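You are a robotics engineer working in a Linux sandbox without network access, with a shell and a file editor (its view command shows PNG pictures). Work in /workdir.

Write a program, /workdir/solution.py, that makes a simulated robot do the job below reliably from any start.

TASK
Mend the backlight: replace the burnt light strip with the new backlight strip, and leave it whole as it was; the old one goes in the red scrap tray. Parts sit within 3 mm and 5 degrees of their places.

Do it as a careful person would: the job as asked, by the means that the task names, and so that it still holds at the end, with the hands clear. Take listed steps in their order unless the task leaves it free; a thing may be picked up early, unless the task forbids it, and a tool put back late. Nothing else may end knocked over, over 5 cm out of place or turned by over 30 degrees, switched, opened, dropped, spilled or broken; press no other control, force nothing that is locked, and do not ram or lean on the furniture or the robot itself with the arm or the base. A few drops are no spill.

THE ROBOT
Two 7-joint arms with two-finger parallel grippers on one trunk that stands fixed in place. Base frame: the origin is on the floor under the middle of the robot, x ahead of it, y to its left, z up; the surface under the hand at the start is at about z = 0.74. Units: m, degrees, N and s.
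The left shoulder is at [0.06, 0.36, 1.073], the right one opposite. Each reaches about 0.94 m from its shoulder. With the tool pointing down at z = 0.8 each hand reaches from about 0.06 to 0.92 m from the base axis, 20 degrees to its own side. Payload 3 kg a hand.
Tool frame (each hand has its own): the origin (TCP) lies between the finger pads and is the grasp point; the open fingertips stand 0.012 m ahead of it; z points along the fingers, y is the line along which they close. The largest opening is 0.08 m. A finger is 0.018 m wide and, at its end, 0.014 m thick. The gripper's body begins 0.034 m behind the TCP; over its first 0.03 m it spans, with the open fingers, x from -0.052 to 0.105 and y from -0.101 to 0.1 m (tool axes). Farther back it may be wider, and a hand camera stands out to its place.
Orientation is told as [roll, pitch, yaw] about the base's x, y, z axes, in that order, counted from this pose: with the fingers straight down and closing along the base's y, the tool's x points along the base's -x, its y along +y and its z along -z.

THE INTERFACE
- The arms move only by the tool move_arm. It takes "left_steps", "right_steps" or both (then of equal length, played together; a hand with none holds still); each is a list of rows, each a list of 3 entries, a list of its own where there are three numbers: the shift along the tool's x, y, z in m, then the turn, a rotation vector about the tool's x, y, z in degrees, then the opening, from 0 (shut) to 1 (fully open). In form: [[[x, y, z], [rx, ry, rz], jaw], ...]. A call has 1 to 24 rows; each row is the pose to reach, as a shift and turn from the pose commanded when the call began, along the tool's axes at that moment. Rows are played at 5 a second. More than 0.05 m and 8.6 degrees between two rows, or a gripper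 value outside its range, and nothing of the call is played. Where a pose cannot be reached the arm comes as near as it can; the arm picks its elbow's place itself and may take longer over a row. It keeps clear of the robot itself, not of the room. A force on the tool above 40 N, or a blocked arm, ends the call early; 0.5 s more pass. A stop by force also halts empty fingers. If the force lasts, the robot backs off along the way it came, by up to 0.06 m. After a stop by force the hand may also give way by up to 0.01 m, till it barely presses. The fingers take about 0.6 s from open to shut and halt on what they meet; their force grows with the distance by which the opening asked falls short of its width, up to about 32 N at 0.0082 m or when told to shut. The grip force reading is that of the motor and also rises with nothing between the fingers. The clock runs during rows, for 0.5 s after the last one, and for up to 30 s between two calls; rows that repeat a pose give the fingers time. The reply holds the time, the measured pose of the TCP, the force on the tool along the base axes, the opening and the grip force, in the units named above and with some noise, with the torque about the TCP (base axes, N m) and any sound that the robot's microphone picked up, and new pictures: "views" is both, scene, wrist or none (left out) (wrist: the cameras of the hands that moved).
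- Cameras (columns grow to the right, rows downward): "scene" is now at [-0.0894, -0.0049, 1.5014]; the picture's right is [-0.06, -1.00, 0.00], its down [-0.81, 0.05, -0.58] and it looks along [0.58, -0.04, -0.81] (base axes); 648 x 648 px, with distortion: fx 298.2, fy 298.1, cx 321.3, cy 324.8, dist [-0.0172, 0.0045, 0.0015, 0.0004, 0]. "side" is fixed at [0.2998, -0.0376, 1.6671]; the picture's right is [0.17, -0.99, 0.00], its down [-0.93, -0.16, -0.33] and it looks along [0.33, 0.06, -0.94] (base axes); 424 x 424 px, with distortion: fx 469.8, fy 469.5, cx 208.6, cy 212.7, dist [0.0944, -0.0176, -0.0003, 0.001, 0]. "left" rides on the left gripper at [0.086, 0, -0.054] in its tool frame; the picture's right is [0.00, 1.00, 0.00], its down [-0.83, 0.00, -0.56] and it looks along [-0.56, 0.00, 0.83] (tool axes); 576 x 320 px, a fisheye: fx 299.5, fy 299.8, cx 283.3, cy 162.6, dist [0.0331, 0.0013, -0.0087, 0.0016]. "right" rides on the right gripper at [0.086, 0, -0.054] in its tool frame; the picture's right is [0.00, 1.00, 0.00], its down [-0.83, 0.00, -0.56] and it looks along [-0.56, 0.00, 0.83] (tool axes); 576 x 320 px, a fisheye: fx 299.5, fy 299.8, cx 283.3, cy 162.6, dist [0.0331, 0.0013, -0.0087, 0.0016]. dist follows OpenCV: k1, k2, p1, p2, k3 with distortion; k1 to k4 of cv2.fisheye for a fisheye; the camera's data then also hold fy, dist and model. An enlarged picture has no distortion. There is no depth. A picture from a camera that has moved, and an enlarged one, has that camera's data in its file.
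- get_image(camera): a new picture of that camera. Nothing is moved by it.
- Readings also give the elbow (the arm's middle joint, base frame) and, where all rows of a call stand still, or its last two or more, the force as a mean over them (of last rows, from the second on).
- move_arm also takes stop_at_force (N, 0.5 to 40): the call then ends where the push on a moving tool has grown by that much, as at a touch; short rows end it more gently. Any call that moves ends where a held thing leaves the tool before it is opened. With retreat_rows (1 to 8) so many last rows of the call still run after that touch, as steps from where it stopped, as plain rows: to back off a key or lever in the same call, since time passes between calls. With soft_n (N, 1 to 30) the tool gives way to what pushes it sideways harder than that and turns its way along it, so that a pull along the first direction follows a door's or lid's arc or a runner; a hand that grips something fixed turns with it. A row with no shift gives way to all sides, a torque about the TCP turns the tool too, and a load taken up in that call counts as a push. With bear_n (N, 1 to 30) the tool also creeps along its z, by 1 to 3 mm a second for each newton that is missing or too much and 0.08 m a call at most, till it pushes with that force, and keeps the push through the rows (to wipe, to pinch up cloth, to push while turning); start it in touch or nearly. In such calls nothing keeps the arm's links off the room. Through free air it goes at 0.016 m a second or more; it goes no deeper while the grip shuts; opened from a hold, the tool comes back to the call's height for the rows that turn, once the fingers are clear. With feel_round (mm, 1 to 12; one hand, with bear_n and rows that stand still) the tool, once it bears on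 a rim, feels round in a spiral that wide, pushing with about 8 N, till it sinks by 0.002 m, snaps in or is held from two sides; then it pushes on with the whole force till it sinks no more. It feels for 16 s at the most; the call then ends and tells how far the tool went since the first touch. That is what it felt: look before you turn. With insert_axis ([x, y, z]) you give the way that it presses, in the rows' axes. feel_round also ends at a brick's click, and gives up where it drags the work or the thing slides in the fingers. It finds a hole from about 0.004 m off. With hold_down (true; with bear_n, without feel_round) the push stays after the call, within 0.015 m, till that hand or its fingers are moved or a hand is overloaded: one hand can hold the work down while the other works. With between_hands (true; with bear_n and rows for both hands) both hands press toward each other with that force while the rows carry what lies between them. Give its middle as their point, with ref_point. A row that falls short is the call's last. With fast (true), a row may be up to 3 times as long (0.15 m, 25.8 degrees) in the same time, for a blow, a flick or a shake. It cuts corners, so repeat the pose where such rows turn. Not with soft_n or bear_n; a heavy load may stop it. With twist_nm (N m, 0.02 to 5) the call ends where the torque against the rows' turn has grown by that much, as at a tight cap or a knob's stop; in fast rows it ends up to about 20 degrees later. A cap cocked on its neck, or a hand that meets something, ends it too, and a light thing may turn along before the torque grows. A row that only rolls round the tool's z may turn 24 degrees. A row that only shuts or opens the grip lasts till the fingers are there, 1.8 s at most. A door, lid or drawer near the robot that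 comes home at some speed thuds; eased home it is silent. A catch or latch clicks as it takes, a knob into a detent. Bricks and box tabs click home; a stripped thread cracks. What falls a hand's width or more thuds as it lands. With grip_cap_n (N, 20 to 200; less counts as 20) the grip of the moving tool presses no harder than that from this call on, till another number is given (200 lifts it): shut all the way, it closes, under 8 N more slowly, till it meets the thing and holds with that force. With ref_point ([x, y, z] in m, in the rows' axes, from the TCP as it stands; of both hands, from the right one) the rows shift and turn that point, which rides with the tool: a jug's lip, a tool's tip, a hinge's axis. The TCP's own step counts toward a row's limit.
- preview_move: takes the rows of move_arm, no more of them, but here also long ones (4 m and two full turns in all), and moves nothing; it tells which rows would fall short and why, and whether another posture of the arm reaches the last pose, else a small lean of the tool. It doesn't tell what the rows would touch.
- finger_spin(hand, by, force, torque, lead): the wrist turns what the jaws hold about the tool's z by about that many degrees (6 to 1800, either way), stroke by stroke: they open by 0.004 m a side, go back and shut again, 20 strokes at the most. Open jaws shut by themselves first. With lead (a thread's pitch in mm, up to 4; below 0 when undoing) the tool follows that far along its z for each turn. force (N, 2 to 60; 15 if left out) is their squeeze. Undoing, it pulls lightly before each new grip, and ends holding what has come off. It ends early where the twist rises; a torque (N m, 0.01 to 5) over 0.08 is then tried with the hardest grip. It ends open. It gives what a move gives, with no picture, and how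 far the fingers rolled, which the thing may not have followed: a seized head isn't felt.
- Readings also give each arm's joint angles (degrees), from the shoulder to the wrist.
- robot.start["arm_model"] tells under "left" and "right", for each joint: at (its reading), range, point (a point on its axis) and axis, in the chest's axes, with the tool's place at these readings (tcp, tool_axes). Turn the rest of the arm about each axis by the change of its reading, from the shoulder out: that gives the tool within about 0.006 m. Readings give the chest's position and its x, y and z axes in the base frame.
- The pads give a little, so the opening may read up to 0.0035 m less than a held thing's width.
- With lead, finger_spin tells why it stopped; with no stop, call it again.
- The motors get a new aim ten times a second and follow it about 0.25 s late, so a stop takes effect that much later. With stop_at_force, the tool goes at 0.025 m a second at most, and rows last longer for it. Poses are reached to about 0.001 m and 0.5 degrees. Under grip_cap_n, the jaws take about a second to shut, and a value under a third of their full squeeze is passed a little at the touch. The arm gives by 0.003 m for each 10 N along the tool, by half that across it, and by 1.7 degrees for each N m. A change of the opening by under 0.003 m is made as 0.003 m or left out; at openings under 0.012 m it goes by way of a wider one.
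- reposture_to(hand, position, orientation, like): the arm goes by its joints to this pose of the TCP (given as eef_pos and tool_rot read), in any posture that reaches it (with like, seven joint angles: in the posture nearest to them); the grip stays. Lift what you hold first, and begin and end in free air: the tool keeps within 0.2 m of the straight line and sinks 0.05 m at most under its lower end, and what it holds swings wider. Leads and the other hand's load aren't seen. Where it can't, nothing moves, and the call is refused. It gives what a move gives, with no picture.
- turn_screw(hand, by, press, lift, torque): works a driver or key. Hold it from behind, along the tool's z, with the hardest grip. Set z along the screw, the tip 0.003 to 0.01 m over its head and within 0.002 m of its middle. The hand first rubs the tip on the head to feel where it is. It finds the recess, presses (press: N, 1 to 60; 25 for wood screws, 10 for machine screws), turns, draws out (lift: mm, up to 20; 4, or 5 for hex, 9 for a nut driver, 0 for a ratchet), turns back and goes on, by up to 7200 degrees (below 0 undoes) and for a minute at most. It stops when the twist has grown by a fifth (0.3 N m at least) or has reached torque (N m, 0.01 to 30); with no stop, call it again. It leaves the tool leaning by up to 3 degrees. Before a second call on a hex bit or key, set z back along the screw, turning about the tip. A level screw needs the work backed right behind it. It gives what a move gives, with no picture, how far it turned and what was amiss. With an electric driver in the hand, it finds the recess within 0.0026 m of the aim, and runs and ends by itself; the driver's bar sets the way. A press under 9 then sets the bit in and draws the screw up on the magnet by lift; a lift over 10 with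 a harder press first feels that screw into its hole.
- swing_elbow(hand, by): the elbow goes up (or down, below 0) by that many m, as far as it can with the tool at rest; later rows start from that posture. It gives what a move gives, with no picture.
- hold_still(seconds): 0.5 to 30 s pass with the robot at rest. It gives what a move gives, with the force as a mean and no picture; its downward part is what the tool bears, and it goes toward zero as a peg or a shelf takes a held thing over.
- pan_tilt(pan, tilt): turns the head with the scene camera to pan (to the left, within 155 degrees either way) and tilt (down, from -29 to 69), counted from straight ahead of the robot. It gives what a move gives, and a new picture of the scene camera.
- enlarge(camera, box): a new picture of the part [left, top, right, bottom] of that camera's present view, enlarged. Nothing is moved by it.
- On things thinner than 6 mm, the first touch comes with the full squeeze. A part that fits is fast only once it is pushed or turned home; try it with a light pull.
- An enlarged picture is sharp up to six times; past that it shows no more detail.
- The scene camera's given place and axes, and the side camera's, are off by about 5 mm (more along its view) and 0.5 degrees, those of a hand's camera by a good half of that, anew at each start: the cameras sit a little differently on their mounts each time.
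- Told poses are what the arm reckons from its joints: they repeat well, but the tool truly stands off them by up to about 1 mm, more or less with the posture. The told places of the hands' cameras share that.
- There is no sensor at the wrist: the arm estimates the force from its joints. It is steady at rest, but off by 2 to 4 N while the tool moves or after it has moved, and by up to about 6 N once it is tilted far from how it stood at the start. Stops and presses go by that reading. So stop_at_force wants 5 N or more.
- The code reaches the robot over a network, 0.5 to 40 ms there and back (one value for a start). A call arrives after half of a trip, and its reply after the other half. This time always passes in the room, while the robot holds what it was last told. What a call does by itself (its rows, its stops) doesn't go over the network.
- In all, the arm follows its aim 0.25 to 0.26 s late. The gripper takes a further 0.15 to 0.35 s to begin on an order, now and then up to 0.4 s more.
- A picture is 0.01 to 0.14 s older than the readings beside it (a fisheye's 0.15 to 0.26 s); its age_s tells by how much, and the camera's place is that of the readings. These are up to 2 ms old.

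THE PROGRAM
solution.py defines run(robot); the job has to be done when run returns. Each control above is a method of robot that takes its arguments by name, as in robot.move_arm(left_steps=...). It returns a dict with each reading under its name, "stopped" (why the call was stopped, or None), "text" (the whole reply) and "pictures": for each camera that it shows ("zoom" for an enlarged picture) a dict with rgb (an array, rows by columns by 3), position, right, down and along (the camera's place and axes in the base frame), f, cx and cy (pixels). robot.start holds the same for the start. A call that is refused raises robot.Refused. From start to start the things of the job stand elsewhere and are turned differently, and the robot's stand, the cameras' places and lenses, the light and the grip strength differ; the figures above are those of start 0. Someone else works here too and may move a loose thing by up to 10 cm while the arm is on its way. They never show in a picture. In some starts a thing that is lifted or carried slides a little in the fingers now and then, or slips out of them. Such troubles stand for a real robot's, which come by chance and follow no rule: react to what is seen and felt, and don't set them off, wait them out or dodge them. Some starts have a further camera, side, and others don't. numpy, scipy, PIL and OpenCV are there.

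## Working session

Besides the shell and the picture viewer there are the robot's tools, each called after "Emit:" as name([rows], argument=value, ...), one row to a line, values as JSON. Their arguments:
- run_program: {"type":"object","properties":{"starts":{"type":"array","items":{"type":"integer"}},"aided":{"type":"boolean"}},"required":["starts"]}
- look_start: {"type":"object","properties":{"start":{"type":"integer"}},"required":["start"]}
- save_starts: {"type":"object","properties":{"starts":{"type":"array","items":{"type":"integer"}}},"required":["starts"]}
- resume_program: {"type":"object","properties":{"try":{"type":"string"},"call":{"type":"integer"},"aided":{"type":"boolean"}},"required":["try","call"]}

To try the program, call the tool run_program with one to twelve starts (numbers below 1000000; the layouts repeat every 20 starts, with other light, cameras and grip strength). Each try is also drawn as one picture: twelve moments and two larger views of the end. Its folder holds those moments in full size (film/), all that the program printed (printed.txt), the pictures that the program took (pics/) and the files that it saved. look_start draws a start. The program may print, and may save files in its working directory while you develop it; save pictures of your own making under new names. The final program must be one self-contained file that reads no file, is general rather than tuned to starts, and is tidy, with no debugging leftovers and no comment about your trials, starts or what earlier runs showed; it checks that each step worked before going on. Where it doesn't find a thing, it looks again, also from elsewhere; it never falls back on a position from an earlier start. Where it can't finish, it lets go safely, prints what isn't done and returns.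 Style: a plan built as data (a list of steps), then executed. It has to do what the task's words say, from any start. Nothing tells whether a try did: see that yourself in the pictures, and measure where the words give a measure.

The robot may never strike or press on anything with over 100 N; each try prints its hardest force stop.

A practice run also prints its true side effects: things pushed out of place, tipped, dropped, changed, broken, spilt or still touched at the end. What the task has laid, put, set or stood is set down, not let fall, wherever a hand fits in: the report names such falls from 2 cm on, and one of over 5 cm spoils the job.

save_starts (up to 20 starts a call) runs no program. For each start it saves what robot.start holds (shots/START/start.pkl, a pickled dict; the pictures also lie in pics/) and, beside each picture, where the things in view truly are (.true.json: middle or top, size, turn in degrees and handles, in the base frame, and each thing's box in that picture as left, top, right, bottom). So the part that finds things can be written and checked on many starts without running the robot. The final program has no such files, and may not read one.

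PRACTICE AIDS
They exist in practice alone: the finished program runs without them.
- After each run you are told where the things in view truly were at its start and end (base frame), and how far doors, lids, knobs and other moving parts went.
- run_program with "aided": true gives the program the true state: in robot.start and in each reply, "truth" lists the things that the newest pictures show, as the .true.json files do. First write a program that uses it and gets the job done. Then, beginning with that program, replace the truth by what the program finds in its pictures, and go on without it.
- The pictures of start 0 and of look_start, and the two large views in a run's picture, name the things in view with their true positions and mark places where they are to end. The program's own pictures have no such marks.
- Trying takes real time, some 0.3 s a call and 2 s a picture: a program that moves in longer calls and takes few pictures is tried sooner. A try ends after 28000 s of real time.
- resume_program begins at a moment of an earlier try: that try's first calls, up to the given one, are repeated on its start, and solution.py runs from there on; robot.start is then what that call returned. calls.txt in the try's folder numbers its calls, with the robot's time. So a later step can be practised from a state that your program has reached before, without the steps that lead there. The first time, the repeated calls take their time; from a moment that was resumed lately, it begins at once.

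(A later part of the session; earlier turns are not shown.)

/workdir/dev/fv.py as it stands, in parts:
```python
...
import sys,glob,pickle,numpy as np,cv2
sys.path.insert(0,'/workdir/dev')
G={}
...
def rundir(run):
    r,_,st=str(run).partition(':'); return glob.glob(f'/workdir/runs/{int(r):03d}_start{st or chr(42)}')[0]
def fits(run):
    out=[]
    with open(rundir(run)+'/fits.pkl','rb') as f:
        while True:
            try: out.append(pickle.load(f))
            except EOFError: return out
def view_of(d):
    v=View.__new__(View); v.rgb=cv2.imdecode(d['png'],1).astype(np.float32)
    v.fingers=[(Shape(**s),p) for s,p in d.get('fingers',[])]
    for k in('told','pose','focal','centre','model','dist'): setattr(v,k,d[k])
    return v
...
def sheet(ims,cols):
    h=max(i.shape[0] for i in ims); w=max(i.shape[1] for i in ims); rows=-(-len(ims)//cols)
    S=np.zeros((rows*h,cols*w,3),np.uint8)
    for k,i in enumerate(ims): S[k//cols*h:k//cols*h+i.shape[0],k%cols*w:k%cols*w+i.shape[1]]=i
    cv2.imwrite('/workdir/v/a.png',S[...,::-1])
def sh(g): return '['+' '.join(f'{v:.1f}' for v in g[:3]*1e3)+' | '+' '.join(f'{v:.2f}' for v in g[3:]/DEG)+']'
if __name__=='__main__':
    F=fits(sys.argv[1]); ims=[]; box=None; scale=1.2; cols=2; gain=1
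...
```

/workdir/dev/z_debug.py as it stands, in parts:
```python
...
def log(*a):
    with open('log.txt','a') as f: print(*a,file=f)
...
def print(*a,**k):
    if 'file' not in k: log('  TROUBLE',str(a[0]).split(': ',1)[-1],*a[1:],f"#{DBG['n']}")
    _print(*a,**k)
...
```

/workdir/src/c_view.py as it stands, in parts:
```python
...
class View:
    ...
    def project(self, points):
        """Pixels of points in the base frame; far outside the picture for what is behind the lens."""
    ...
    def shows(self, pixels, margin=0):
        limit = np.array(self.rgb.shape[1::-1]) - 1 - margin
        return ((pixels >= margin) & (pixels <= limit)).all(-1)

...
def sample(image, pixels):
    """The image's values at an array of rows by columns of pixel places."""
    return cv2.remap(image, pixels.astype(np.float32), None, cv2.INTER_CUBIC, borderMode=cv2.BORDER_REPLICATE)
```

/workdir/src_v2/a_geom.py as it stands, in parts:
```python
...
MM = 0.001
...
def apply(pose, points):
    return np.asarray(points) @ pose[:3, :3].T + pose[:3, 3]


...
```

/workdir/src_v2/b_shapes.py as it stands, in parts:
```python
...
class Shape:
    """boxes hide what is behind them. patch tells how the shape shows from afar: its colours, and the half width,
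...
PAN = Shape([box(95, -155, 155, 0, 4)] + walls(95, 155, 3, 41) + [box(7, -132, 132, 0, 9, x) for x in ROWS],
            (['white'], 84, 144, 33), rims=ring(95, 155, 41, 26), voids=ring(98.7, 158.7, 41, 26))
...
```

```bash
cd /workdir
python lg.py 25
```

```text
##### runs/025_start0
 | surve  | calib r | calib l | find_  | -rrb 7/10N | -lrb 12/11N | -nrb 13/10N | -frb <#214 40Nl> 17/14N | -d | find_  <ROW 0 > | -lsp 4/7N | -rsp 5/9N | scrap bs | +ns t0.6 | +rsp t3.8 | +lsp t3.5 | +d t0.0 | +frb t1.4 | +nrb t1.8 | +lrb t2.2 | +rrb t1.9 | finis  END 758.8 [(array([ 0.05, -0.02,  0.12]), array([0.28, 0.33, 0.31])), (array([ 0.16, -0.03, -0.07]), array([0.3 , 0.25, 0.29]))]
##### runs/025_start10
 | surve  | calib r | calib l | find_  | -rrb 11/13N | -lrb 10/10N | -nrb 8/10N | -frb 19/18N | -d | find_  <ROW 0 > | -lsp 9/10N | -rsp 2/12N | scrap bs | +ns t-0.3 | +rsp t2.4 | +lsp t6.3 t3.6 | +d t0.0 | +frb t1.8 | +nrb t1.8 <#528 40Nr> | +lrb t2.3 | +rrb t1.3 | finis  END 784.4 [(array([ 0.05, -0.12,  0.04]), array([0.42, 0.26, 0.29])), (array([-0.03, -0.01, -0.12]), array([0.34, 0.42, 0.21]))]
##### runs/025_start11
 | surve  | calib r | calib l | find_  | -rrb 6/9N | -lrb 9/10N | -nrb 18/14N | -frb 16/21N | -d <#238 left the tool> <stopped in row 3 (right hand): held thing left tool; commanded pose is #238> <GUESSES diffuser [([1, -3, 41], 0), ([1, 2, 41], 0), ([1, -5, 41], 0)] > <## MOVED backlight pan [ 42. -325. 0.] -90.0 > | find_  <no strip looks burnt. #267 > <no strip looks burnt. #275 > <no strip looks burnt. #283 > <no strip looks burnt. #291 > <no strip looks burnt. #299 > <no strip looks burnt. #307 > | give_  <Not done: find burnt strip; take off left support pin; take off right  #309> END 445.6 [(array([-0.05, -0.09,  0.11]), array([0.3 , 0.34, 0.34])), (array([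 0.13, -0.2 , -0.09]), array([0.35, 0.26, 0.25]))]
##### runs/025_start13
 | surve  | calib r | calib l | find_  | -rrb 7/11N | -lrb <#117 40Nr> 15/12N | -nrb <#158 40Nl> 6/11N | -frb 14/11N | -d | find_  <ROW 0 > | -lsp 8/9N | -rsp 7/21N | scrap bs | +ns t0.2 | +rsp <right support pin is not where it was. #381 > <GUESSES right support pin [([-109, -292, 0], 0), ([-109, -292, 0], 0)] > t2.8 | +lsp t3.5 | +d t0.4 | +frb t1.9 | +nrb t1.5 | +lrb t1.5 | +rrb t1.4 | finis  END 789.6 [(array([-0.09,  0.01,  0.04]), array([0.25, 0.31, 0.33])), (array([ 0.04, -0.07, -0.07]), array([0.43, 0.3 , 0.42]))]
##### runs/025_start15
 | surve  | calib r | calib l | find_  | -rrb <#81 40Nl> 18/20N | -lrb 6/11N | -nrb 5/9N | -frb 22/25N | -d | find_  <ROW 0 > | -lsp 3/13N | -rsp 7/19N | scrap bs | +ns t-0.1 | +rsp t4.1 | +lsp t2.0 | +d t0.1 | +frb t9.7 t2.8 | +nrb t2.2 | +lrb t1.7 | +rrb t1.8 | finis  END 764.5 [(array([ 0.2 , -0.17, -0.08]), array([0.3 , 0.4 , 0.28])), (array([0.1 , 0.03, 0.05]), array([0.31, 0.32, 0.29]))]
##### runs/025_start16
 | surve  | calib r | calib l | find_  | -rrb 14/13N | -lrb <#127 40Nr> 18/21N | -nrb <#176 40Nl> 16/11N | -frb 10/8N | -d | find_  <ROW 0 > | -lsp 7/12N | -rsp 2/9N | scrap bs | +ns t6.1 t-0.1 | +rsp t3.3 | +lsp t3.9 | +d t0.1 | +frb t2.0 | +nrb t1.7 | +lrb <left rim bar is not where it was. #538 > <GUESSES left rim bar [([-118, 106, 0], 2), ([-118, 106, 0], 2)] > <#551 40Nl> <stopped in row 1 (left hand): force on tool passed its limit at 40 N ( #551> <GUESSES left rim bar [([142, -130, 3], -3), ([144, -133, 0], -3)] > <#563 out of reach> <left arm cannot reach. #563 > <GUESSES left rim bar [([140, -132, 3], -2), ([142, -135, 0], -2)] > <#573 out of reach> <left arm cannot reach. #573 > <GUESSES left rim bar [([-119, 104, 3], 1), ([-118, 104, 0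], 1)] > <#587 40Nl> <stopped in row 1 (left hand): force on tool passed its limit at 47 N ( #587> <GUESSES left rim bar [([-119, 104, 4], 1), ([-118, 103, 0], 1)] > <#603 40Nl> <stopped in row 1 (left hand): force on tool passed its limit at 40 N ( #603> | give_  <Not done: put in left rim bar; put in right rim bar; look backlight ov #608> END 808.6 [(array([ 0.07,  0.03, -0.1 ]), array([0.33, 0.3 , 0.25])), (array([-0.09,  0.01, -0.01]), array([0.31, 0.29, 0.29]))]
##### runs/025_start2
 | surve  | calib r | calib l | find_  | -rrb 11/13N | -lrb 14/11N | -nrb 9/13N | -frb <#202 40Nl> 18/18N | -d | find_  <ROW 0 > | -lsp 9/9N | -rsp 6/16N | scrap bs | +ns t0.1 | +rsp t1.7 | +lsp t6.5 t4.8 | +d t0.6 | +frb t1.6 | +nrb t1.3 | +lrb t1.5 | +rrb t1.8 | finis  END 756.1 [(array([ 0.06, -0.1 , -0.06]), array([0.28, 0.27, 0.21])), (array([0.11, 0.08, 0.07]), array([0.33, 0.5 , 0.28]))]
##### runs/025_start4
 | surve  | calib r | calib l | find_  | -rrb 6/10N | -lrb 10/10N | -nrb 16/13N | -frb 6/9N | -d | find_  <ROW 0 > | -lsp 5/8N | -rsp 7/10N | scrap bs | +ns t0.1 | +rsp t3.7 | +lsp t4.5 | +d t-0.5 | +frb t1.7 | +nrb t1.7 | +lrb t2.6 | +rrb t2.1 | finis  END 746.8 [(array([ 0.08, -0.06, -0.05]), array([0.31, 0.28, 0.31])), (array([ 0.18,  0.1 , -0.02]), array([0.32, 0.52, 0.34]))]
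##### runs/025_start5
 | surve  | calib r | calib l | find_  | -rrb 11/11N | -lrb 3/11N | -nrb <#158 40Nl> 8/9N | -frb 16/11N | -d | find_  <ROW 0 > | -lsp 2/12N | -rsp 9/10N | scrap bs | +ns t0.1 | +rsp t3.5 | +lsp t1.9 | +d t1.2 | +frb <pan is not where it was. #474 > t1.4 | +nrb t1.7 | +lrb t2.0 | +rrb t1.8 | finis  END 808.4 [(array([-0.12, -0.04, -0.22]), array([0.26, 0.23, 0.23])), (array([-0.03, -0.08, -0.07]), array([0.34, 0.24, 0.27]))]
##### runs/025_start8
 | surve  | calib r | calib l | find_  | -rrb 9/11N | -lrb 14/13N <#128 left the tool> <stopped in row 12 (left hand): held thing left tool; commanded pose is #128> <GUESSES left rim bar [([-146, 86, 0], 0), ([-146, 86, 0], 0)] > | -nrb 16/12N | -frb 11/12N | -d | find_  <ROW 0 > | -lsp 8/9N | -rsp 5/23N | scrap bs | +ns t0.1 | +rsp <right support pin is not where it was. #402 > <GUESSES right support pin [([-98, -320, 0], 0), ([-98, -320, 0], 0)] > <something is in way of gripping right support pin. #418 > <GUESSES right support pin [([-97, -320, 1], 0), ([-97, -319, 0], 0)] > <something is in way of gripping right support pin. #432 > <GUESSES right support pin [([-97, -322, 1], 0), ([-97, -321, 0], 0)] > <something is in way of gripping right support pin. #446 > <GUESSES right support pin [([-97, -320, 2], 0), ([-97, -319, 0], 0)] > <something is in way of gripping right support pin. #460 > <GUESSES right support pin [([-97, -319, 1], 0), ([-97, -319, 0], 0)] > <something is in way of gripping right support pin. #474 > | give_  <Not done: put in right support pin; put in left support pin; put in di #479> END 633.0 [(array([-0.03, -0.09, -0.14]), array([0.31, 0.32, 0.34])), (array([ 0.19, -0.09, -0.03]), array([0.34, 0.27, 0.28]))]
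```

```bash
cd /workdir && grep -n "set_aside diffuser" -A22 runs/025_start11/log.txt | cut -c1-220; grep -n "far rim" -A8 runs/025_start11/log.txt | cut -c1-220|head -14; cat tr.py
```

```text
45:== set_aside diffuser #229 t=333.2
46-  pan r #233 f22 [0.1 -0.6 0.4 | -0.01 -0.01 -0.05] s=0.91/88 T(-0,0,-1 yaw 0 tilt 0)
47-  #238 t=343.6 stopped in row 3 (right hand): the held thing left the tool; the commanded pose is now the measured one
48-  TROUBLE stopped in row 3 (right hand): the held thing left the tool; the commanded pose is now the measured one. #238
49-  spot diffuser #243 p6 s=0.72 [0.0 -2.0 0.0 | 0.00 0.00 0.00] T(-0,2,-15 yaw 0 tilt 0)
50-  GUESSES diffuser [([1, -3, 41], 0), ([1, 2, 41], 0), ([1, -5, 41], 0)]
51-  part #246 f23 [-3.2 -6.8 -8.6 | -0.26 0.00 0.11] s=0.94/79 T(3,8,-6 yaw -0 tilt 0) w=24.0
52-  part #246 f24 [-3.1 -6.5 -8.6 | -0.23 0.04 0.15] s=0.87/79 T(3,3,-6 yaw -0 tilt 0) w=24.0
53-  part #246 f25 [-3.2 -5.0 -8.6 | -0.25 0.00 0.11] s=0.92/79 T(3,8,-6 yaw -0 tilt 0) w=24.0
54-  hold T(-1,9,-18 yaw 0 tilt 4) w=3.2
55-  ## MOVED backlight pan [  42. -325.    0.] -90.0
56-  hold T(-0,10,-18 yaw 1 tilt 3) w=3.5
57-  let go z=40.3
58-== find_burnt_strip  #259 t=376.8
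59-    yellow -0.24
60-    yellow -0.21
61-    yellow -0.22
62-    yellow -0.25
63-    yellow -0.21
64-    yellow -0.22
65-  TROUBLE no strip looks burnt. #267
66-    yellow -0.23
67-    yellow -0.22
38:== set_aside far rim bar #182 t=273.5
39-  pan r #186 f19 [0.4 -0.7 0.2 | 0.00 -0.00 -0.01] s=0.93/120 T(0,-0,-1 yaw 0 tilt 0)
40-  #214 t=314.0 heard: pop
41:  PULL far rim bar max 16 last [(15, 21, 1.5), (16, 25, 1.4)] n 8
42-  held #221 f20 [-0.2 0.1 -0.1 | -0.20 -0.01 -0.15] s=0.92/24 T(-1,0,-2 yaw 0 tilt 0) w=11.5
43-  held #224 f21 [-0.1 -0.1 0.1 | -0.06 -0.00 0.05] s=0.96/24 T(-0,1,-1 yaw 0 tilt 0) w=11.5
44-  let go z=0.0
45-== set_aside diffuser #229 t=333.2
46-  pan r #233 f22 [0.1 -0.6 0.4 | -0.01 -0.01 -0.05] s=0.91/88 T(-0,0,-1 yaw 0 tilt 0)
47-  #238 t=343.6 stopped in row 3 (right hand): the held thing left the tool; the commanded pose is now the measured one
48-  TROUBLE stopped in row 3 (right hand): the held thing left the tool; the commanded pose is now the measured one. #238
49-  spot diffuser #243 p6 s=0.72 [0.0 -2.0 0.0 | 0.00 0.00 0.00] T(-0,2,-15 yaw 0 tilt 0)
--
102:  TROUBLE Not done: find the burnt strip; take off the left support pin; take off the right support pin; scrap the burnt strip; put in the new strip; put in the right support pin; put in the left support pin; put in 
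import sys,re,glob
r,_,st=sys.argv[1].partition(":"); d=glob.glob(f"runs/{int(r):03d}_start{st or chr(42)}")[0]; a,b=int(sys.argv[2]),int(sys.argv[3]); side=sys.argv[4] if len(sys.argv)>4 else 'lr'
for l in open(d+'/trace.txt'):
    m=re.match(r"(\d+) ([\d.]+) (\w+) (\('l'.*?\)) (\('r'.*?\))(.*)",l)
    if not m or not a<=int(m[1])<=b: continue
    out=f'{m[1]} {m[2]} {m[3][:4]}'
    for g in (m[4],m[5]):
        s,p,r,f,w=eval(g)
        if s in side: out+=f" {s.upper()} {p[0]*1e3:.1f} {p[1]*1e3:.1f} {p[2]*1e3:.1f} [{r[0]} {r[1]} {r[2]}] F{f[0]:.0f},{f[1]:.0f},{f[2]:.0f} w{w*1e3:.1f}"
    t=m[6].strip(); t=t.replace('the force on the tool changed by as much as was asked','TOUCH').replace('; the commanded pose now lies on the row\'s line, as far along as the tool got','')
    print(out,t[:90])
```

```bash
cd /workdir && python tr.py 25:11 232 260 r; ls runs/025_start11 runs/025_start11/pics | head -20; python tr.py 25:16 545 556 l; python tr.py 25:8 120 140 l
```

```text
232 337.0 hold R 623.1 -156.1 874.1 [0.0 -0.1 44.9] F-1,0,-0 w23.7 
233 337.0 get_ R 623.1 -156.1 874.1 [0.0 -0.1 44.9] F-1,0,-0 w23.7 taken
234 338.9 move R 559.8 -92.2 871.3 [-0.1 -0.3 90.1] F1,-0,0 w23.7 
235 339.8 move R 558.5 -91.5 813.5 [0.0 -0.4 90.0] F-0,-1,1 w23.7 
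236 341.3 move R 558.6 -91.1 791.0 [0.0 0.1 89.9] F0,-1,-0 w23.7 
237 342.5 move R 558.7 -91.2 791.0 [0.0 0.1 89.9] F0,-0,-0 w3.5 
238 343.6 move R 558.9 -91.4 813.3 [0.0 0.1 89.9] F2,0,-1 w0.0 stopped in row 3 (right hand): the held thing left the tool; the commanded pose is now the
239 345.2 hold R 558.9 -91.4 813.2 [0.0 0.1 89.9] F1,0,-1 w0.0 
240 346.1 move R 558.4 -91.6 834.8 [0.0 0.1 89.9] F1,0,-2 w0.0 
241 347.9 move R 648.1 -141.0 1028.7 [0.1 0.1 90.0] F2,0,0 w0.0 
242 349.0 hold R 648.1 -140.8 1028.6 [0.0 0.2 89.9] F2,-0,1 w0.0 
243 349.0 get_ R 648.1 -140.8 1028.6 [0.0 0.2 89.9] F2,-0,1 w0.0 taken
244 353.9 move R 559.1 -53.5 864.6 [0.0 0.2 89.8] F1,0,-0 w24.0 
245 355.0 hold R 559.2 -53.4 865.1 [0.0 0.1 89.9] F1,0,-1 w24.0 
246 355.0 get_ R 559.2 -53.4 865.1 [0.0 0.1 89.9] F1,0,-1 w24.0 taken
247 362.5 move R 556.1 -99.8 818.2 [0.0 0.1 89.9] F1,0,0 w24.0 
248 364.0 move R 556.2 -99.8 796.8 [0.0 0.1 89.9] F0,0,1 w24.0 
249 365.4 move R 556.3 -99.8 796.9 [0.0 0.1 89.9] F0,0,1 w3.2 
250 366.3 move R 555.6 -100.2 812.7 [0.3 0.2 89.9] F1,0,-2 w3.2 
251 367.4 hold R 555.5 -100.1 813.1 [0.3 0.2 89.9] F1,-0,-3 w3.2 
252 367.4 get_ R 555.5 -100.1 813.1 [0.3 0.2 89.9] F1,-0,-3 w3.2 taken
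253 371.4 move R 597.0 -428.3 813.1 [-0.2 -0.1 90.6] F1,5,-1 w3.5 
254 372.6 hold R 596.9 -428.4 813.0 [-0.2 -0.1 90.5] F1,5,-2 w3.5 
255 372.6 get_ R 596.9 -428.4 813.0 [-0.2 -0.1 90.5] F1,5,-2 w3.5 taken
256 373.3 move R 596.9 -428.1 810.8 [-0.5 -0.1 90.4] F-1,5,5 w3.2 
257 374.5 move R 597.6 -430.7 804.1 [-0.4 0.1 90.0] F2,-1,-1 w3.2 stopped in row 3 (right hand): TOUCH
258 375.8 move R 596.6 -429.5 804.2 [0.1 0.1 89.5] F0,-1,-0 w24.3 
259 376.8 move R 596.6 -429.9 834.2 [0.1 0.1 89.5] F1,-0,-1 w24.3 
260 378.0 move R 626.0 -411.1 919.4 [0.1 0.1 89.5] F-0,-1,-1 w24.3 
runs/025_start11:
calls.txt
film
film.png
fits.pkl
log.txt
pics
printed.txt
solution.py
spots.pkl
trace.txt

runs/025_start11/pics:
000_left.json
000_left.png
000_right.json
000_right.png
000_scene.json
000_scene.png
000_side.json
545 702.7 hold L 453.8 0.0 1029.2 [-0.2 0.0 -90.3] F0,-0,-4 w24.1 
546 702.7 get_ L 453.8 0.0 1029.2 [-0.2 0.0 -90.3] F0,-0,-4 w24.1 taken
547 706.4 move L 477.8 -14.9 834.3 [0.0 -0.1 -88.5] F-0,0,0 w24.1 
548 707.1 move L 478.6 -14.0 811.5 [0.0 -0.2 -88.4] F0,2,-1 w24.1 
549 708.2 hold L 478.3 -14.2 811.7 [-0.1 -0.1 -88.4] F1,2,-0 w24.1 
550 708.2 get_ L 478.3 -14.2 811.7 [-0.1 -0.1 -88.4] F1,2,-0 w24.1 taken
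551 713.1 move L 478.2 -21.5 803.8 [0.0 0.2 -88.3] F-1,2,0 w24.1 stopped in row 1 (left hand): the force on the tool passed its limit at 40 N (the readings
552 714.6 hold L 478.6 -21.3 804.0 [0.0 0.1 -88.3] F-1,1,-1 w24.1 
553 715.6 move L 478.6 -21.3 804.0 [0.0 0.1 -88.3] F-0,1,-1 w24.1 
554 716.5 move L 479.5 -20.8 833.3 [0.0 0.1 -88.3] F1,0,-0 w24.1 
555 717.4 move L 479.2 -21.2 833.2 [0.0 0.2 -88.3] F1,0,-0 w24.1 
556 718.1 move L 479.2 -21.2 833.2 [0.0 0.2 -88.3] F1,0,-0 w24.1 
120 187.4 move L 547.0 11.8 800.2 [0.0 0.0 0.1] F2,1,1 w11.7 heard: pop
121 188.5 move L 547.1 11.6 799.6 [0.0 0.0 0.1] F2,1,0 w11.7 
122 189.2 move L 547.1 11.6 799.6 [0.0 0.0 0.1] F2,0,0 w11.7 
123 191.8 move L 547.1 11.6 799.5 [0.0 0.0 0.0] F2,0,1 w11.7 
124 192.7 repo L 547.1 11.8 799.6 [0.0 0.0 0.0] F1,-1,1 w11.7 
125 193.6 move L 547.0 12.0 810.6 [0.0 0.0 0.1] F-2,-1,-0 w11.7 
126 194.7 hold L 546.9 11.8 810.4 [0.0 0.0 0.0] F-2,-1,-1 w11.7 
127 194.7 get_ L 546.9 11.8 810.4 [0.0 0.0 0.0] F-2,-1,-1 w11.7 taken
128 198.0 move L 402.0 -50.3 810.6 [0.1 -1.0 -90.0] F0,1,0 w0.0 stopped in row 12 (left hand): the held thing left the tool; the commanded pose is now the
129 199.5 hold L 402.1 -50.2 810.5 [0.1 -1.0 -90.0] F0,1,0 w0.0 
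130 200.4 move L 402.2 -49.8 833.1 [0.1 -1.0 -90.0] F1,-0,-1 w0.0 
131 201.1 move L 402.2 -50.0 833.0 [0.1 -1.0 -90.0] F1,-0,-1 w0.0 
132 202.8 move L 402.5 -0.1 1028.7 [-0.1 -0.4 -90.0] F0,-2,0 w0.0 
133 203.9 hold L 402.5 -0.0 1028.7 [0.0 0.0 -90.0] F0,-2,-1 w0.0 
134 203.9 get_ L 402.5 -0.0 1028.7 [0.0 0.0 -90.0] F0,-2,-1 w0.0 taken
135 208.0 move L 202.9 -170.5 1028.3 [0.1 0.2 -89.9] F-0,0,1 w0.0 
136 209.1 hold L 202.8 -170.5 1028.3 [0.0 0.1 -90.0] F0,0,1 w0.0 
137 209.1 get_ L 202.8 -170.5 1028.3 [0.0 0.1 -90.0] F0,0,1 w0.0 taken
138 214.1 move L 352.0 -50.4 1028.7 [0.2 -0.1 0.0] F-2,-1,1 w0.0 
139 215.2 hold L 352.3 -50.1 1028.6 [0.2 -0.1 -0.1] F-1,-1,0 w0.0 
140 215.2 get_ L 352.3 -50.1 1028.6 [0.2 -0.1 -0.1] F-1,-1,0 w0.0 taken
```

```bash
cd /workdir && python dev/fv.py 25:11 22 23
```

```text
(no output)
```

View /workdir/v/a.png

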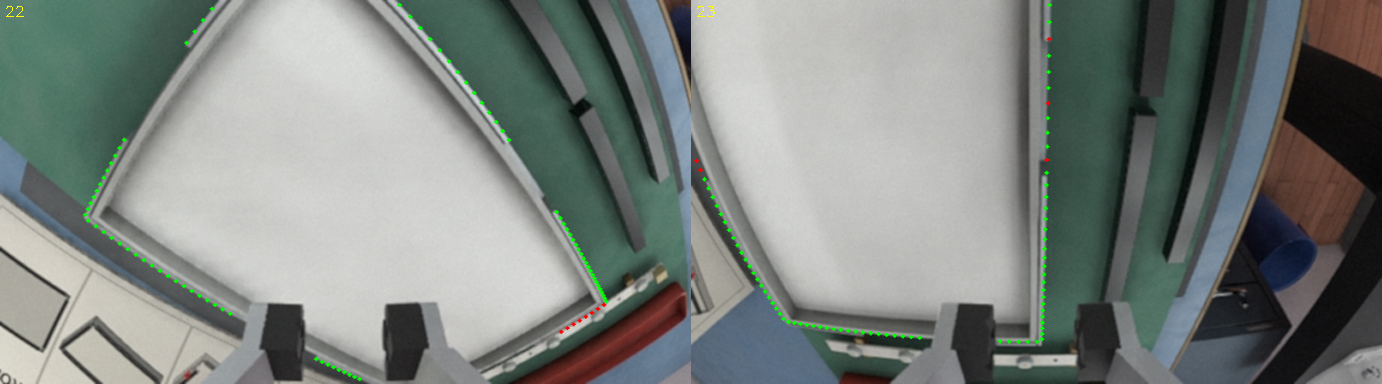

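```bash
cd /workdir && grep -n "put_in left rim" -A40 runs/025_start16/log.txt | grep -E "spot|part" | cut -c1-150; cat > dev/sv.py <<'EOF'
"""sv.py run p1 p2 ... : logged spots with the found patch drawn"""
import sys; sys.path.insert(0,'/workdir/dev')
from fv import *
def spots(run):
    out=[]
    with open(rundir(run)+'/spots.pkl','rb') as f:
        while True:
            try: out.append(pickle.load(f))
            except EOFError: return out
def draw(v,shape,pose,im,scale,col=(255,0,255)):
    _,hx,hy,h=shape.patch
    pts=np.concatenate([np.linspace(a,b,12) for a,b in zip([(hx,hy,h),(-hx,hy,h),(-hx,-hy,h),(hx,-hy,h)],[(-hx,hy,h),(-hx,-hy,h),(hx,-hy,h),(hx,hy,h)])])*MM
    cv2.polylines(im,[((v.project(apply(pose,pts))+.5)*scale*16-8).astype(np.int32)],True,col,1,cv2.LINE_AA,4)
if __name__=='__main__':
    S=spots(sys.argv[1]); ims=[]; scale=1.2; cols=2
    for a in sys.argv[2:]:
        if '=' in a: exec(a); continue
        d=S[int(a)]; v=view_of(d); im=cv2.resize(v.rgb.astype(np.uint8),None,fx=scale,fy=scale,interpolation=cv2.INTER_CUBIC)
        draw(v,Shape(**d['shape']),d['result'],im,scale); cv2.putText(im,f"{a} {d['score']:.2f}",(5,18),0,.6,(255,255,0),1); ims.append(im)
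    sheet(ims,cols)
EOF
python dev/sv.py 25:16 9 10 11 12 13 14
```

```text
142-  part #538 f56 [0.0 -0.0 0.0 | -0.00 0.00 -0.00] s=0.00/58 T(26,15,-1 yaw 1 tilt 0) w=24.1
144-  spot short #546 p9 s=0.70 [26.1 15.9 0.0 | 0.00 0.00 1.50] T(-0,-1,-1 yaw -1 tilt 0)
146-  part #550 f57 [0.5 1.7 3.2 | 1.75 0.00 -0.53] s=0.84/58 T(-1,-2,-4 yaw -0 tilt 0) w=24.1
147-  part #550 f58 [0.5 1.7 3.2 | 1.75 0.00 -0.53] s=0.84/58 T(-1,-2,-4 yaw -0 tilt 0) w=24.1
150-  spot short #559 p10 s=0.61 [248.9 -231.6 0.0 | 0.00 0.00 -3.00] T(-255,224,-4 yaw 3 tilt 0)
151-  spot short #562 p11 s=0.68 [5.7 -12.1 0.0 | 0.00 0.00 -4.50] T(-261,236,-4 yaw 4 tilt 0)
155-  spot short #569 p12 s=0.60 [248.9 -231.6 0.0 | 0.00 0.00 -3.00] T(-255,224,-4 yaw 3 tilt 0)
156-  spot short #572 p13 s=0.69 [3.7 -14.1 0.0 | 0.00 0.00 -3.00] T(-259,238,-4 yaw 3 tilt 0)
160-  spot short #579 p14 s=0.48 [0.0 0.0 0.0 | 0.00 0.00 -0.00] T(-1,-2,-4 yaw -0 tilt 0)
161-  spot short #582 p15 s=0.90 [-2.1 -4.0 0.0 | 0.00 0.00 -0.00] T(1,2,-4 yaw -0 tilt 0)
163-  part #586 f59 [2.1 5.4 0.8 | 1.56 -0.00 0.05] s=0.86/58 T(-1,-4,-5 yaw -0 tilt 0) w=24.1
164-  part #586 f60 [0.8 3.5 3.5 | 2.03 -0.00 0.06] s=0.84/58 T(-1,-2,-4 yaw -0 tilt 0) w=24.1
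167-  spot short #595 p16 s=0.45 [-0.0 -2.0 0.0 | 0.00 0.00 0.00] T(-1,-2,-5 yaw -0 tilt 0)
168-  spot short #598 p17 s=0.88 [-2.1 -6.0 0.0 | 0.00 0.00 0.00] T(1,2,-5 yaw -0 tilt 0)
170-  part #602 f61 [2.3 4.4 -0.6 | 2.10 -0.00 -0.01] s=0.81/58 T(-1,-2,-4 yaw -0 tilt 0) w=24.1
171-  part #602 f62 [0.7 3.7 3.1 | 2.18 -0.00 -0.01] s=0.81/58 T(-1,-2,-4 yaw -0 tilt 0) w=24.1
```

View /workdir/v/a.png

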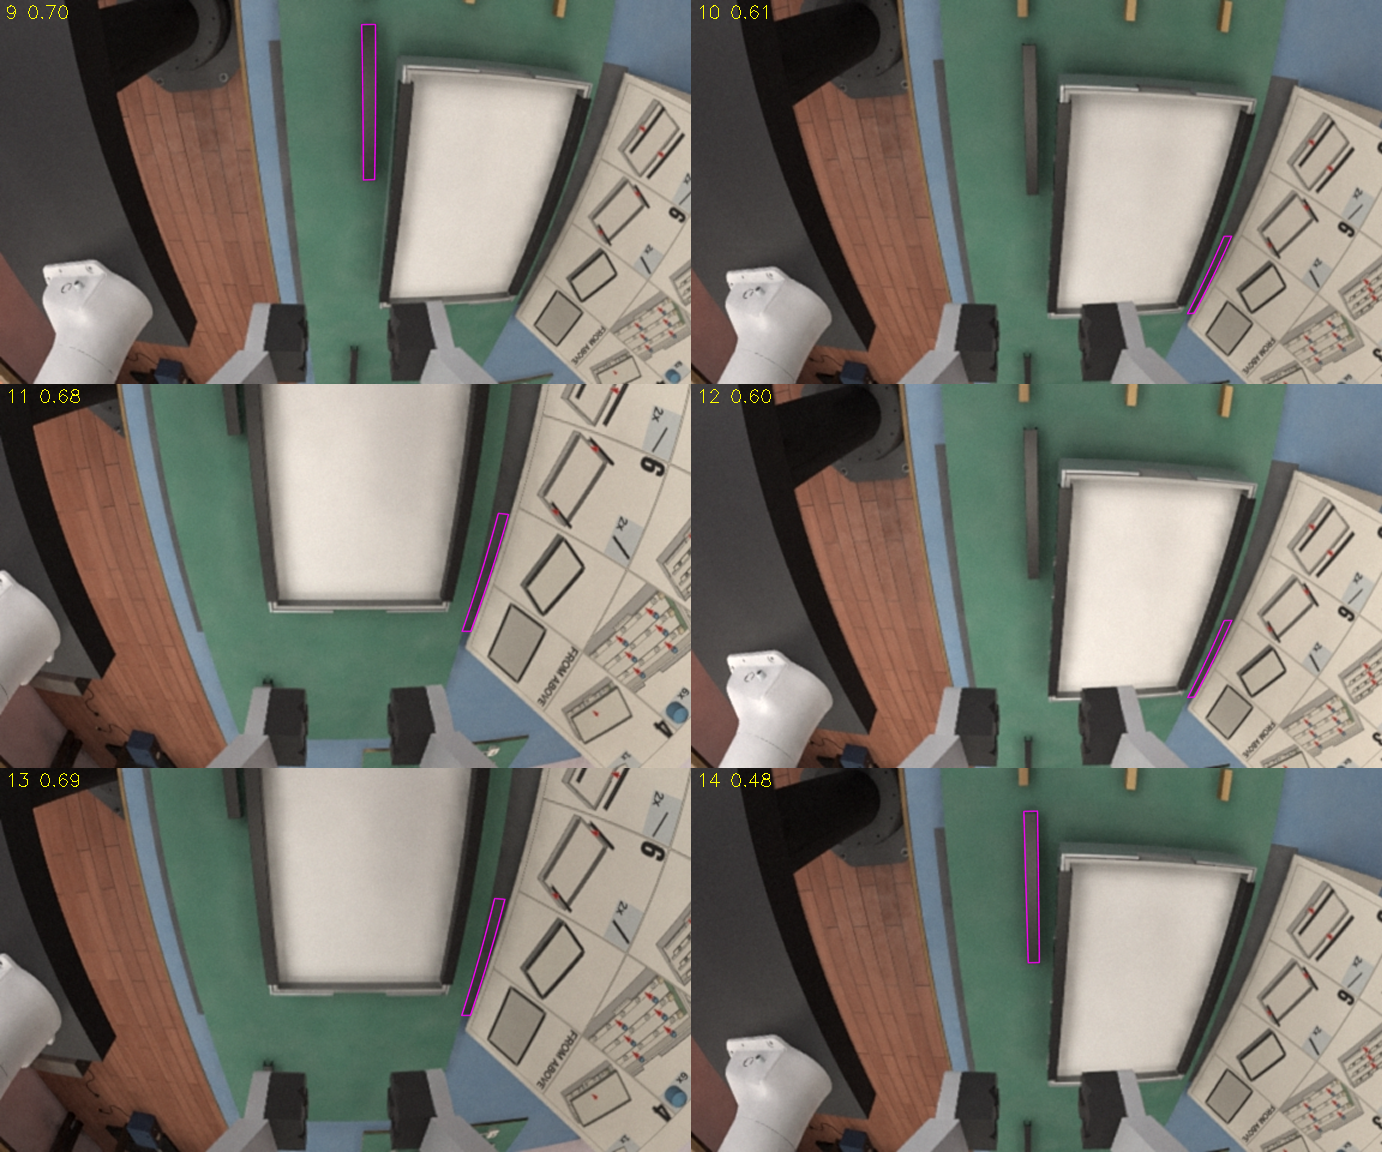

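```bash
cd /workdir
cat > dev/t16.py <<'EOF'
import sys; sys.path.insert(0,'/workdir/dev')
from fv import *
F=fits('25:11'); ims=[]
for k in (23,):
  d=F[k]; v=view_of(d); T=d['fingers'][0][1]
  for x in (9,12):
    ys=np.arange(-70,70,.2); zs=np.arange(16,-45,-.2)
    P=np.stack(np.meshgrid(x,ys,zs,indexing='ij'),-1)[0].transpose(1,0,2)*MM
    im=np.clip(sample(v.rgb,v.project(apply(T,P))),0,255).astype(np.uint8)
    im[~v.shows(v.project(apply(T,P)))]=0
    for y in range(-60,61,10): im[::4,int((y+70)/.2)]=(255,255,0)
    for z in range(10,-41,-10): im[int((16-z)/.2),::4]=(255,255,0)
    ims.append(im)
sheet(ims,2)
EOF
python dev/t16.py; python - <<'EOF'
import json,glob
t=json.load(open(glob.glob('/workdir/shots/0/pics/*scene.true.json')[0]))
t=t if isinstance(t,list) else t.get('things',t)
print(t[0]); print([x['name'] for x in t])
EOF
```

```text
{'name': 'new backlight strip', 'centre': [0.617, 0.085, 0.763], 'size': [0.264, 0.017, 0.01], 'yaw': 0.0, 'tilt': 0, 'foot_top_z': [0.758, 0.768], 'box': [277, 258, 284, 316]}
['new backlight strip', 'framed diffuser', 'long rim bar', 'long rim bar', 'short rim bar', 'short rim bar', 'backlight scrap', 'red scrap tray', 'repair board', 'backlight pan', 'yellow cloth']
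```

View /workdir/v/a.png

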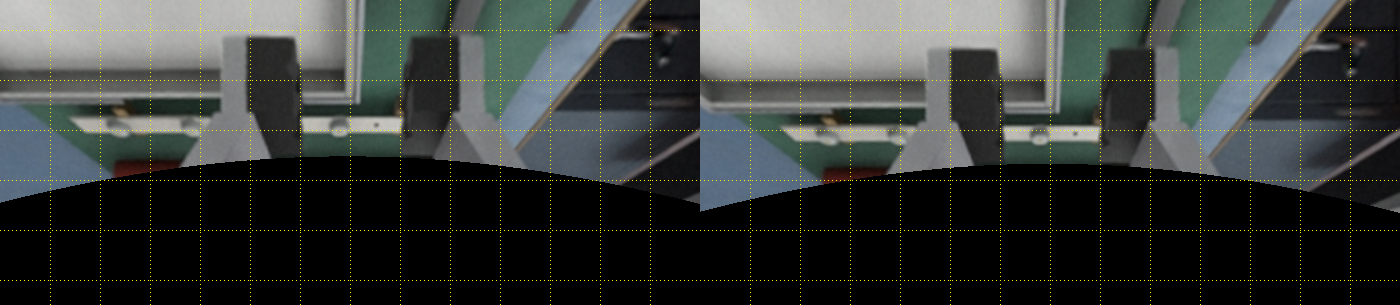

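```bash
cd /workdir && grep spot runs/025_start0/log.txt | cut -c1-100; cat > dev/t17.py <<'EOF'
import sys; sys.path.insert(0,'/workdir/dev')
from sv import *
S=spots('25:0'); d=S[5]; v=view_of(d); pose=d['result']
xs=np.arange(-150,150,.25); ys=np.arange(50,-50,-.25)
P=np.stack(np.meshgrid(ys,xs,0,indexing='ij'),-1)[:,:,0]*MM
im=np.clip(sample(v.rgb,v.project(apply(pose,P))),0,255).astype(np.uint8)
for y in range(-140,141,20): im[::4,int((y+150)/.25)]=(255,255,0)
for z in range(40,-41,-20): im[int((50-z)/.25),::4]=(255,255,0)
sheet([im],1)
def tones(v):
    red, green, blue = cv2.split(np.log(cv2.GaussianBlur(v.rgb, (0, 0), 0.7) + 8))
    t = np.dstack([red - green, blue - green, (red + green + blue) / 3])
    board = (red < green - 0.15) & (blue < green) & (red + blue < 2 * green - 0.35)
    return t-np.median(t[board],0)
np.set_printoptions(precision=2,suppress=True)
S=spots('25:16')
for k in (9,14,15,16,17):
    d=S[k]; v=view_of(d); px=v.project(apply(d['result'],np.array([[(0,y,12) for y in (-70,-35,0,35,70)]])*MM)); print(k,sample(tones(v).astype(np.float32),px)[0].tolist().__repr__()[:0],sample(tones(v).astype(np.float32),px)[0].mean(0),sample(tones(v).astype(np.float32),px)[0][:,2])
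EOF
python dev/t17.py
```

```text
  spot pan #3 p0 s=0.82 [44.0 -136.0 0.0 | 0.00 0.00 0.00] T(3,-4,0 yaw 0 tilt 0)
  spot tray #3 p1 s=0.89 [334.0 24.0 0.0 | 0.00 0.00 0.00] T(-3,-3,0 yaw 0 tilt 0)
  spot strip #3 p2 s=0.68 [224.0 26.0 0.0 | 0.00 0.00 0.00] T(-1,-3,0 yaw 0 tilt 0)
  spot pan #8 p3 s=0.67 [6.0 -12.0 0.0 | 0.00 0.00 0.00] T(-3,8,0 yaw 0 tilt 0)
  spot pan #29 p4 s=0.69 [-2.0 4.0 0.0 | 0.00 0.00 0.00] T(2,-4,0 yaw 0 tilt 0)
  spot strip #48 p5 s=0.79 [0.0 4.0 0.0 | 0.00 0.00 0.00] T(3,-3,-2 yaw 0 tilt 0)
  spot tray #337 p6 s=0.80 [-4.0 4.0 0.0 | 0.00 0.00 0.00] T(1,1,0 yaw 0 tilt 0)
  spot tray #359 p7 s=0.62 [0.0 -0.0 0.0 | 0.00 0.00 0.00] T(1,1,0 yaw 0 tilt 0)
  spot strip #359 p8 s=0.67 [2.0 2.0 0.0 | 0.00 0.00 0.00] T(2,-3,0 yaw 0 tilt 0)
9  [ 0.33  0.09 -0.36] [-0.49 -0.33 -0.25 -0.26 -0.46]
14  [ 0.34  0.1  -0.22] [-0.44 -0.26 -0.12 -0.06 -0.2 ]
15  [ 0.35  0.12 -0.81] [-0.81 -0.85 -0.82 -0.79 -0.78]
16  [ 0.33  0.1  -0.21] [-0.47 -0.27 -0.12 -0.03 -0.18]
17  [ 0.35  0.12 -0.83] [-0.85 -0.86 -0.82 -0.83 -0.78]
```

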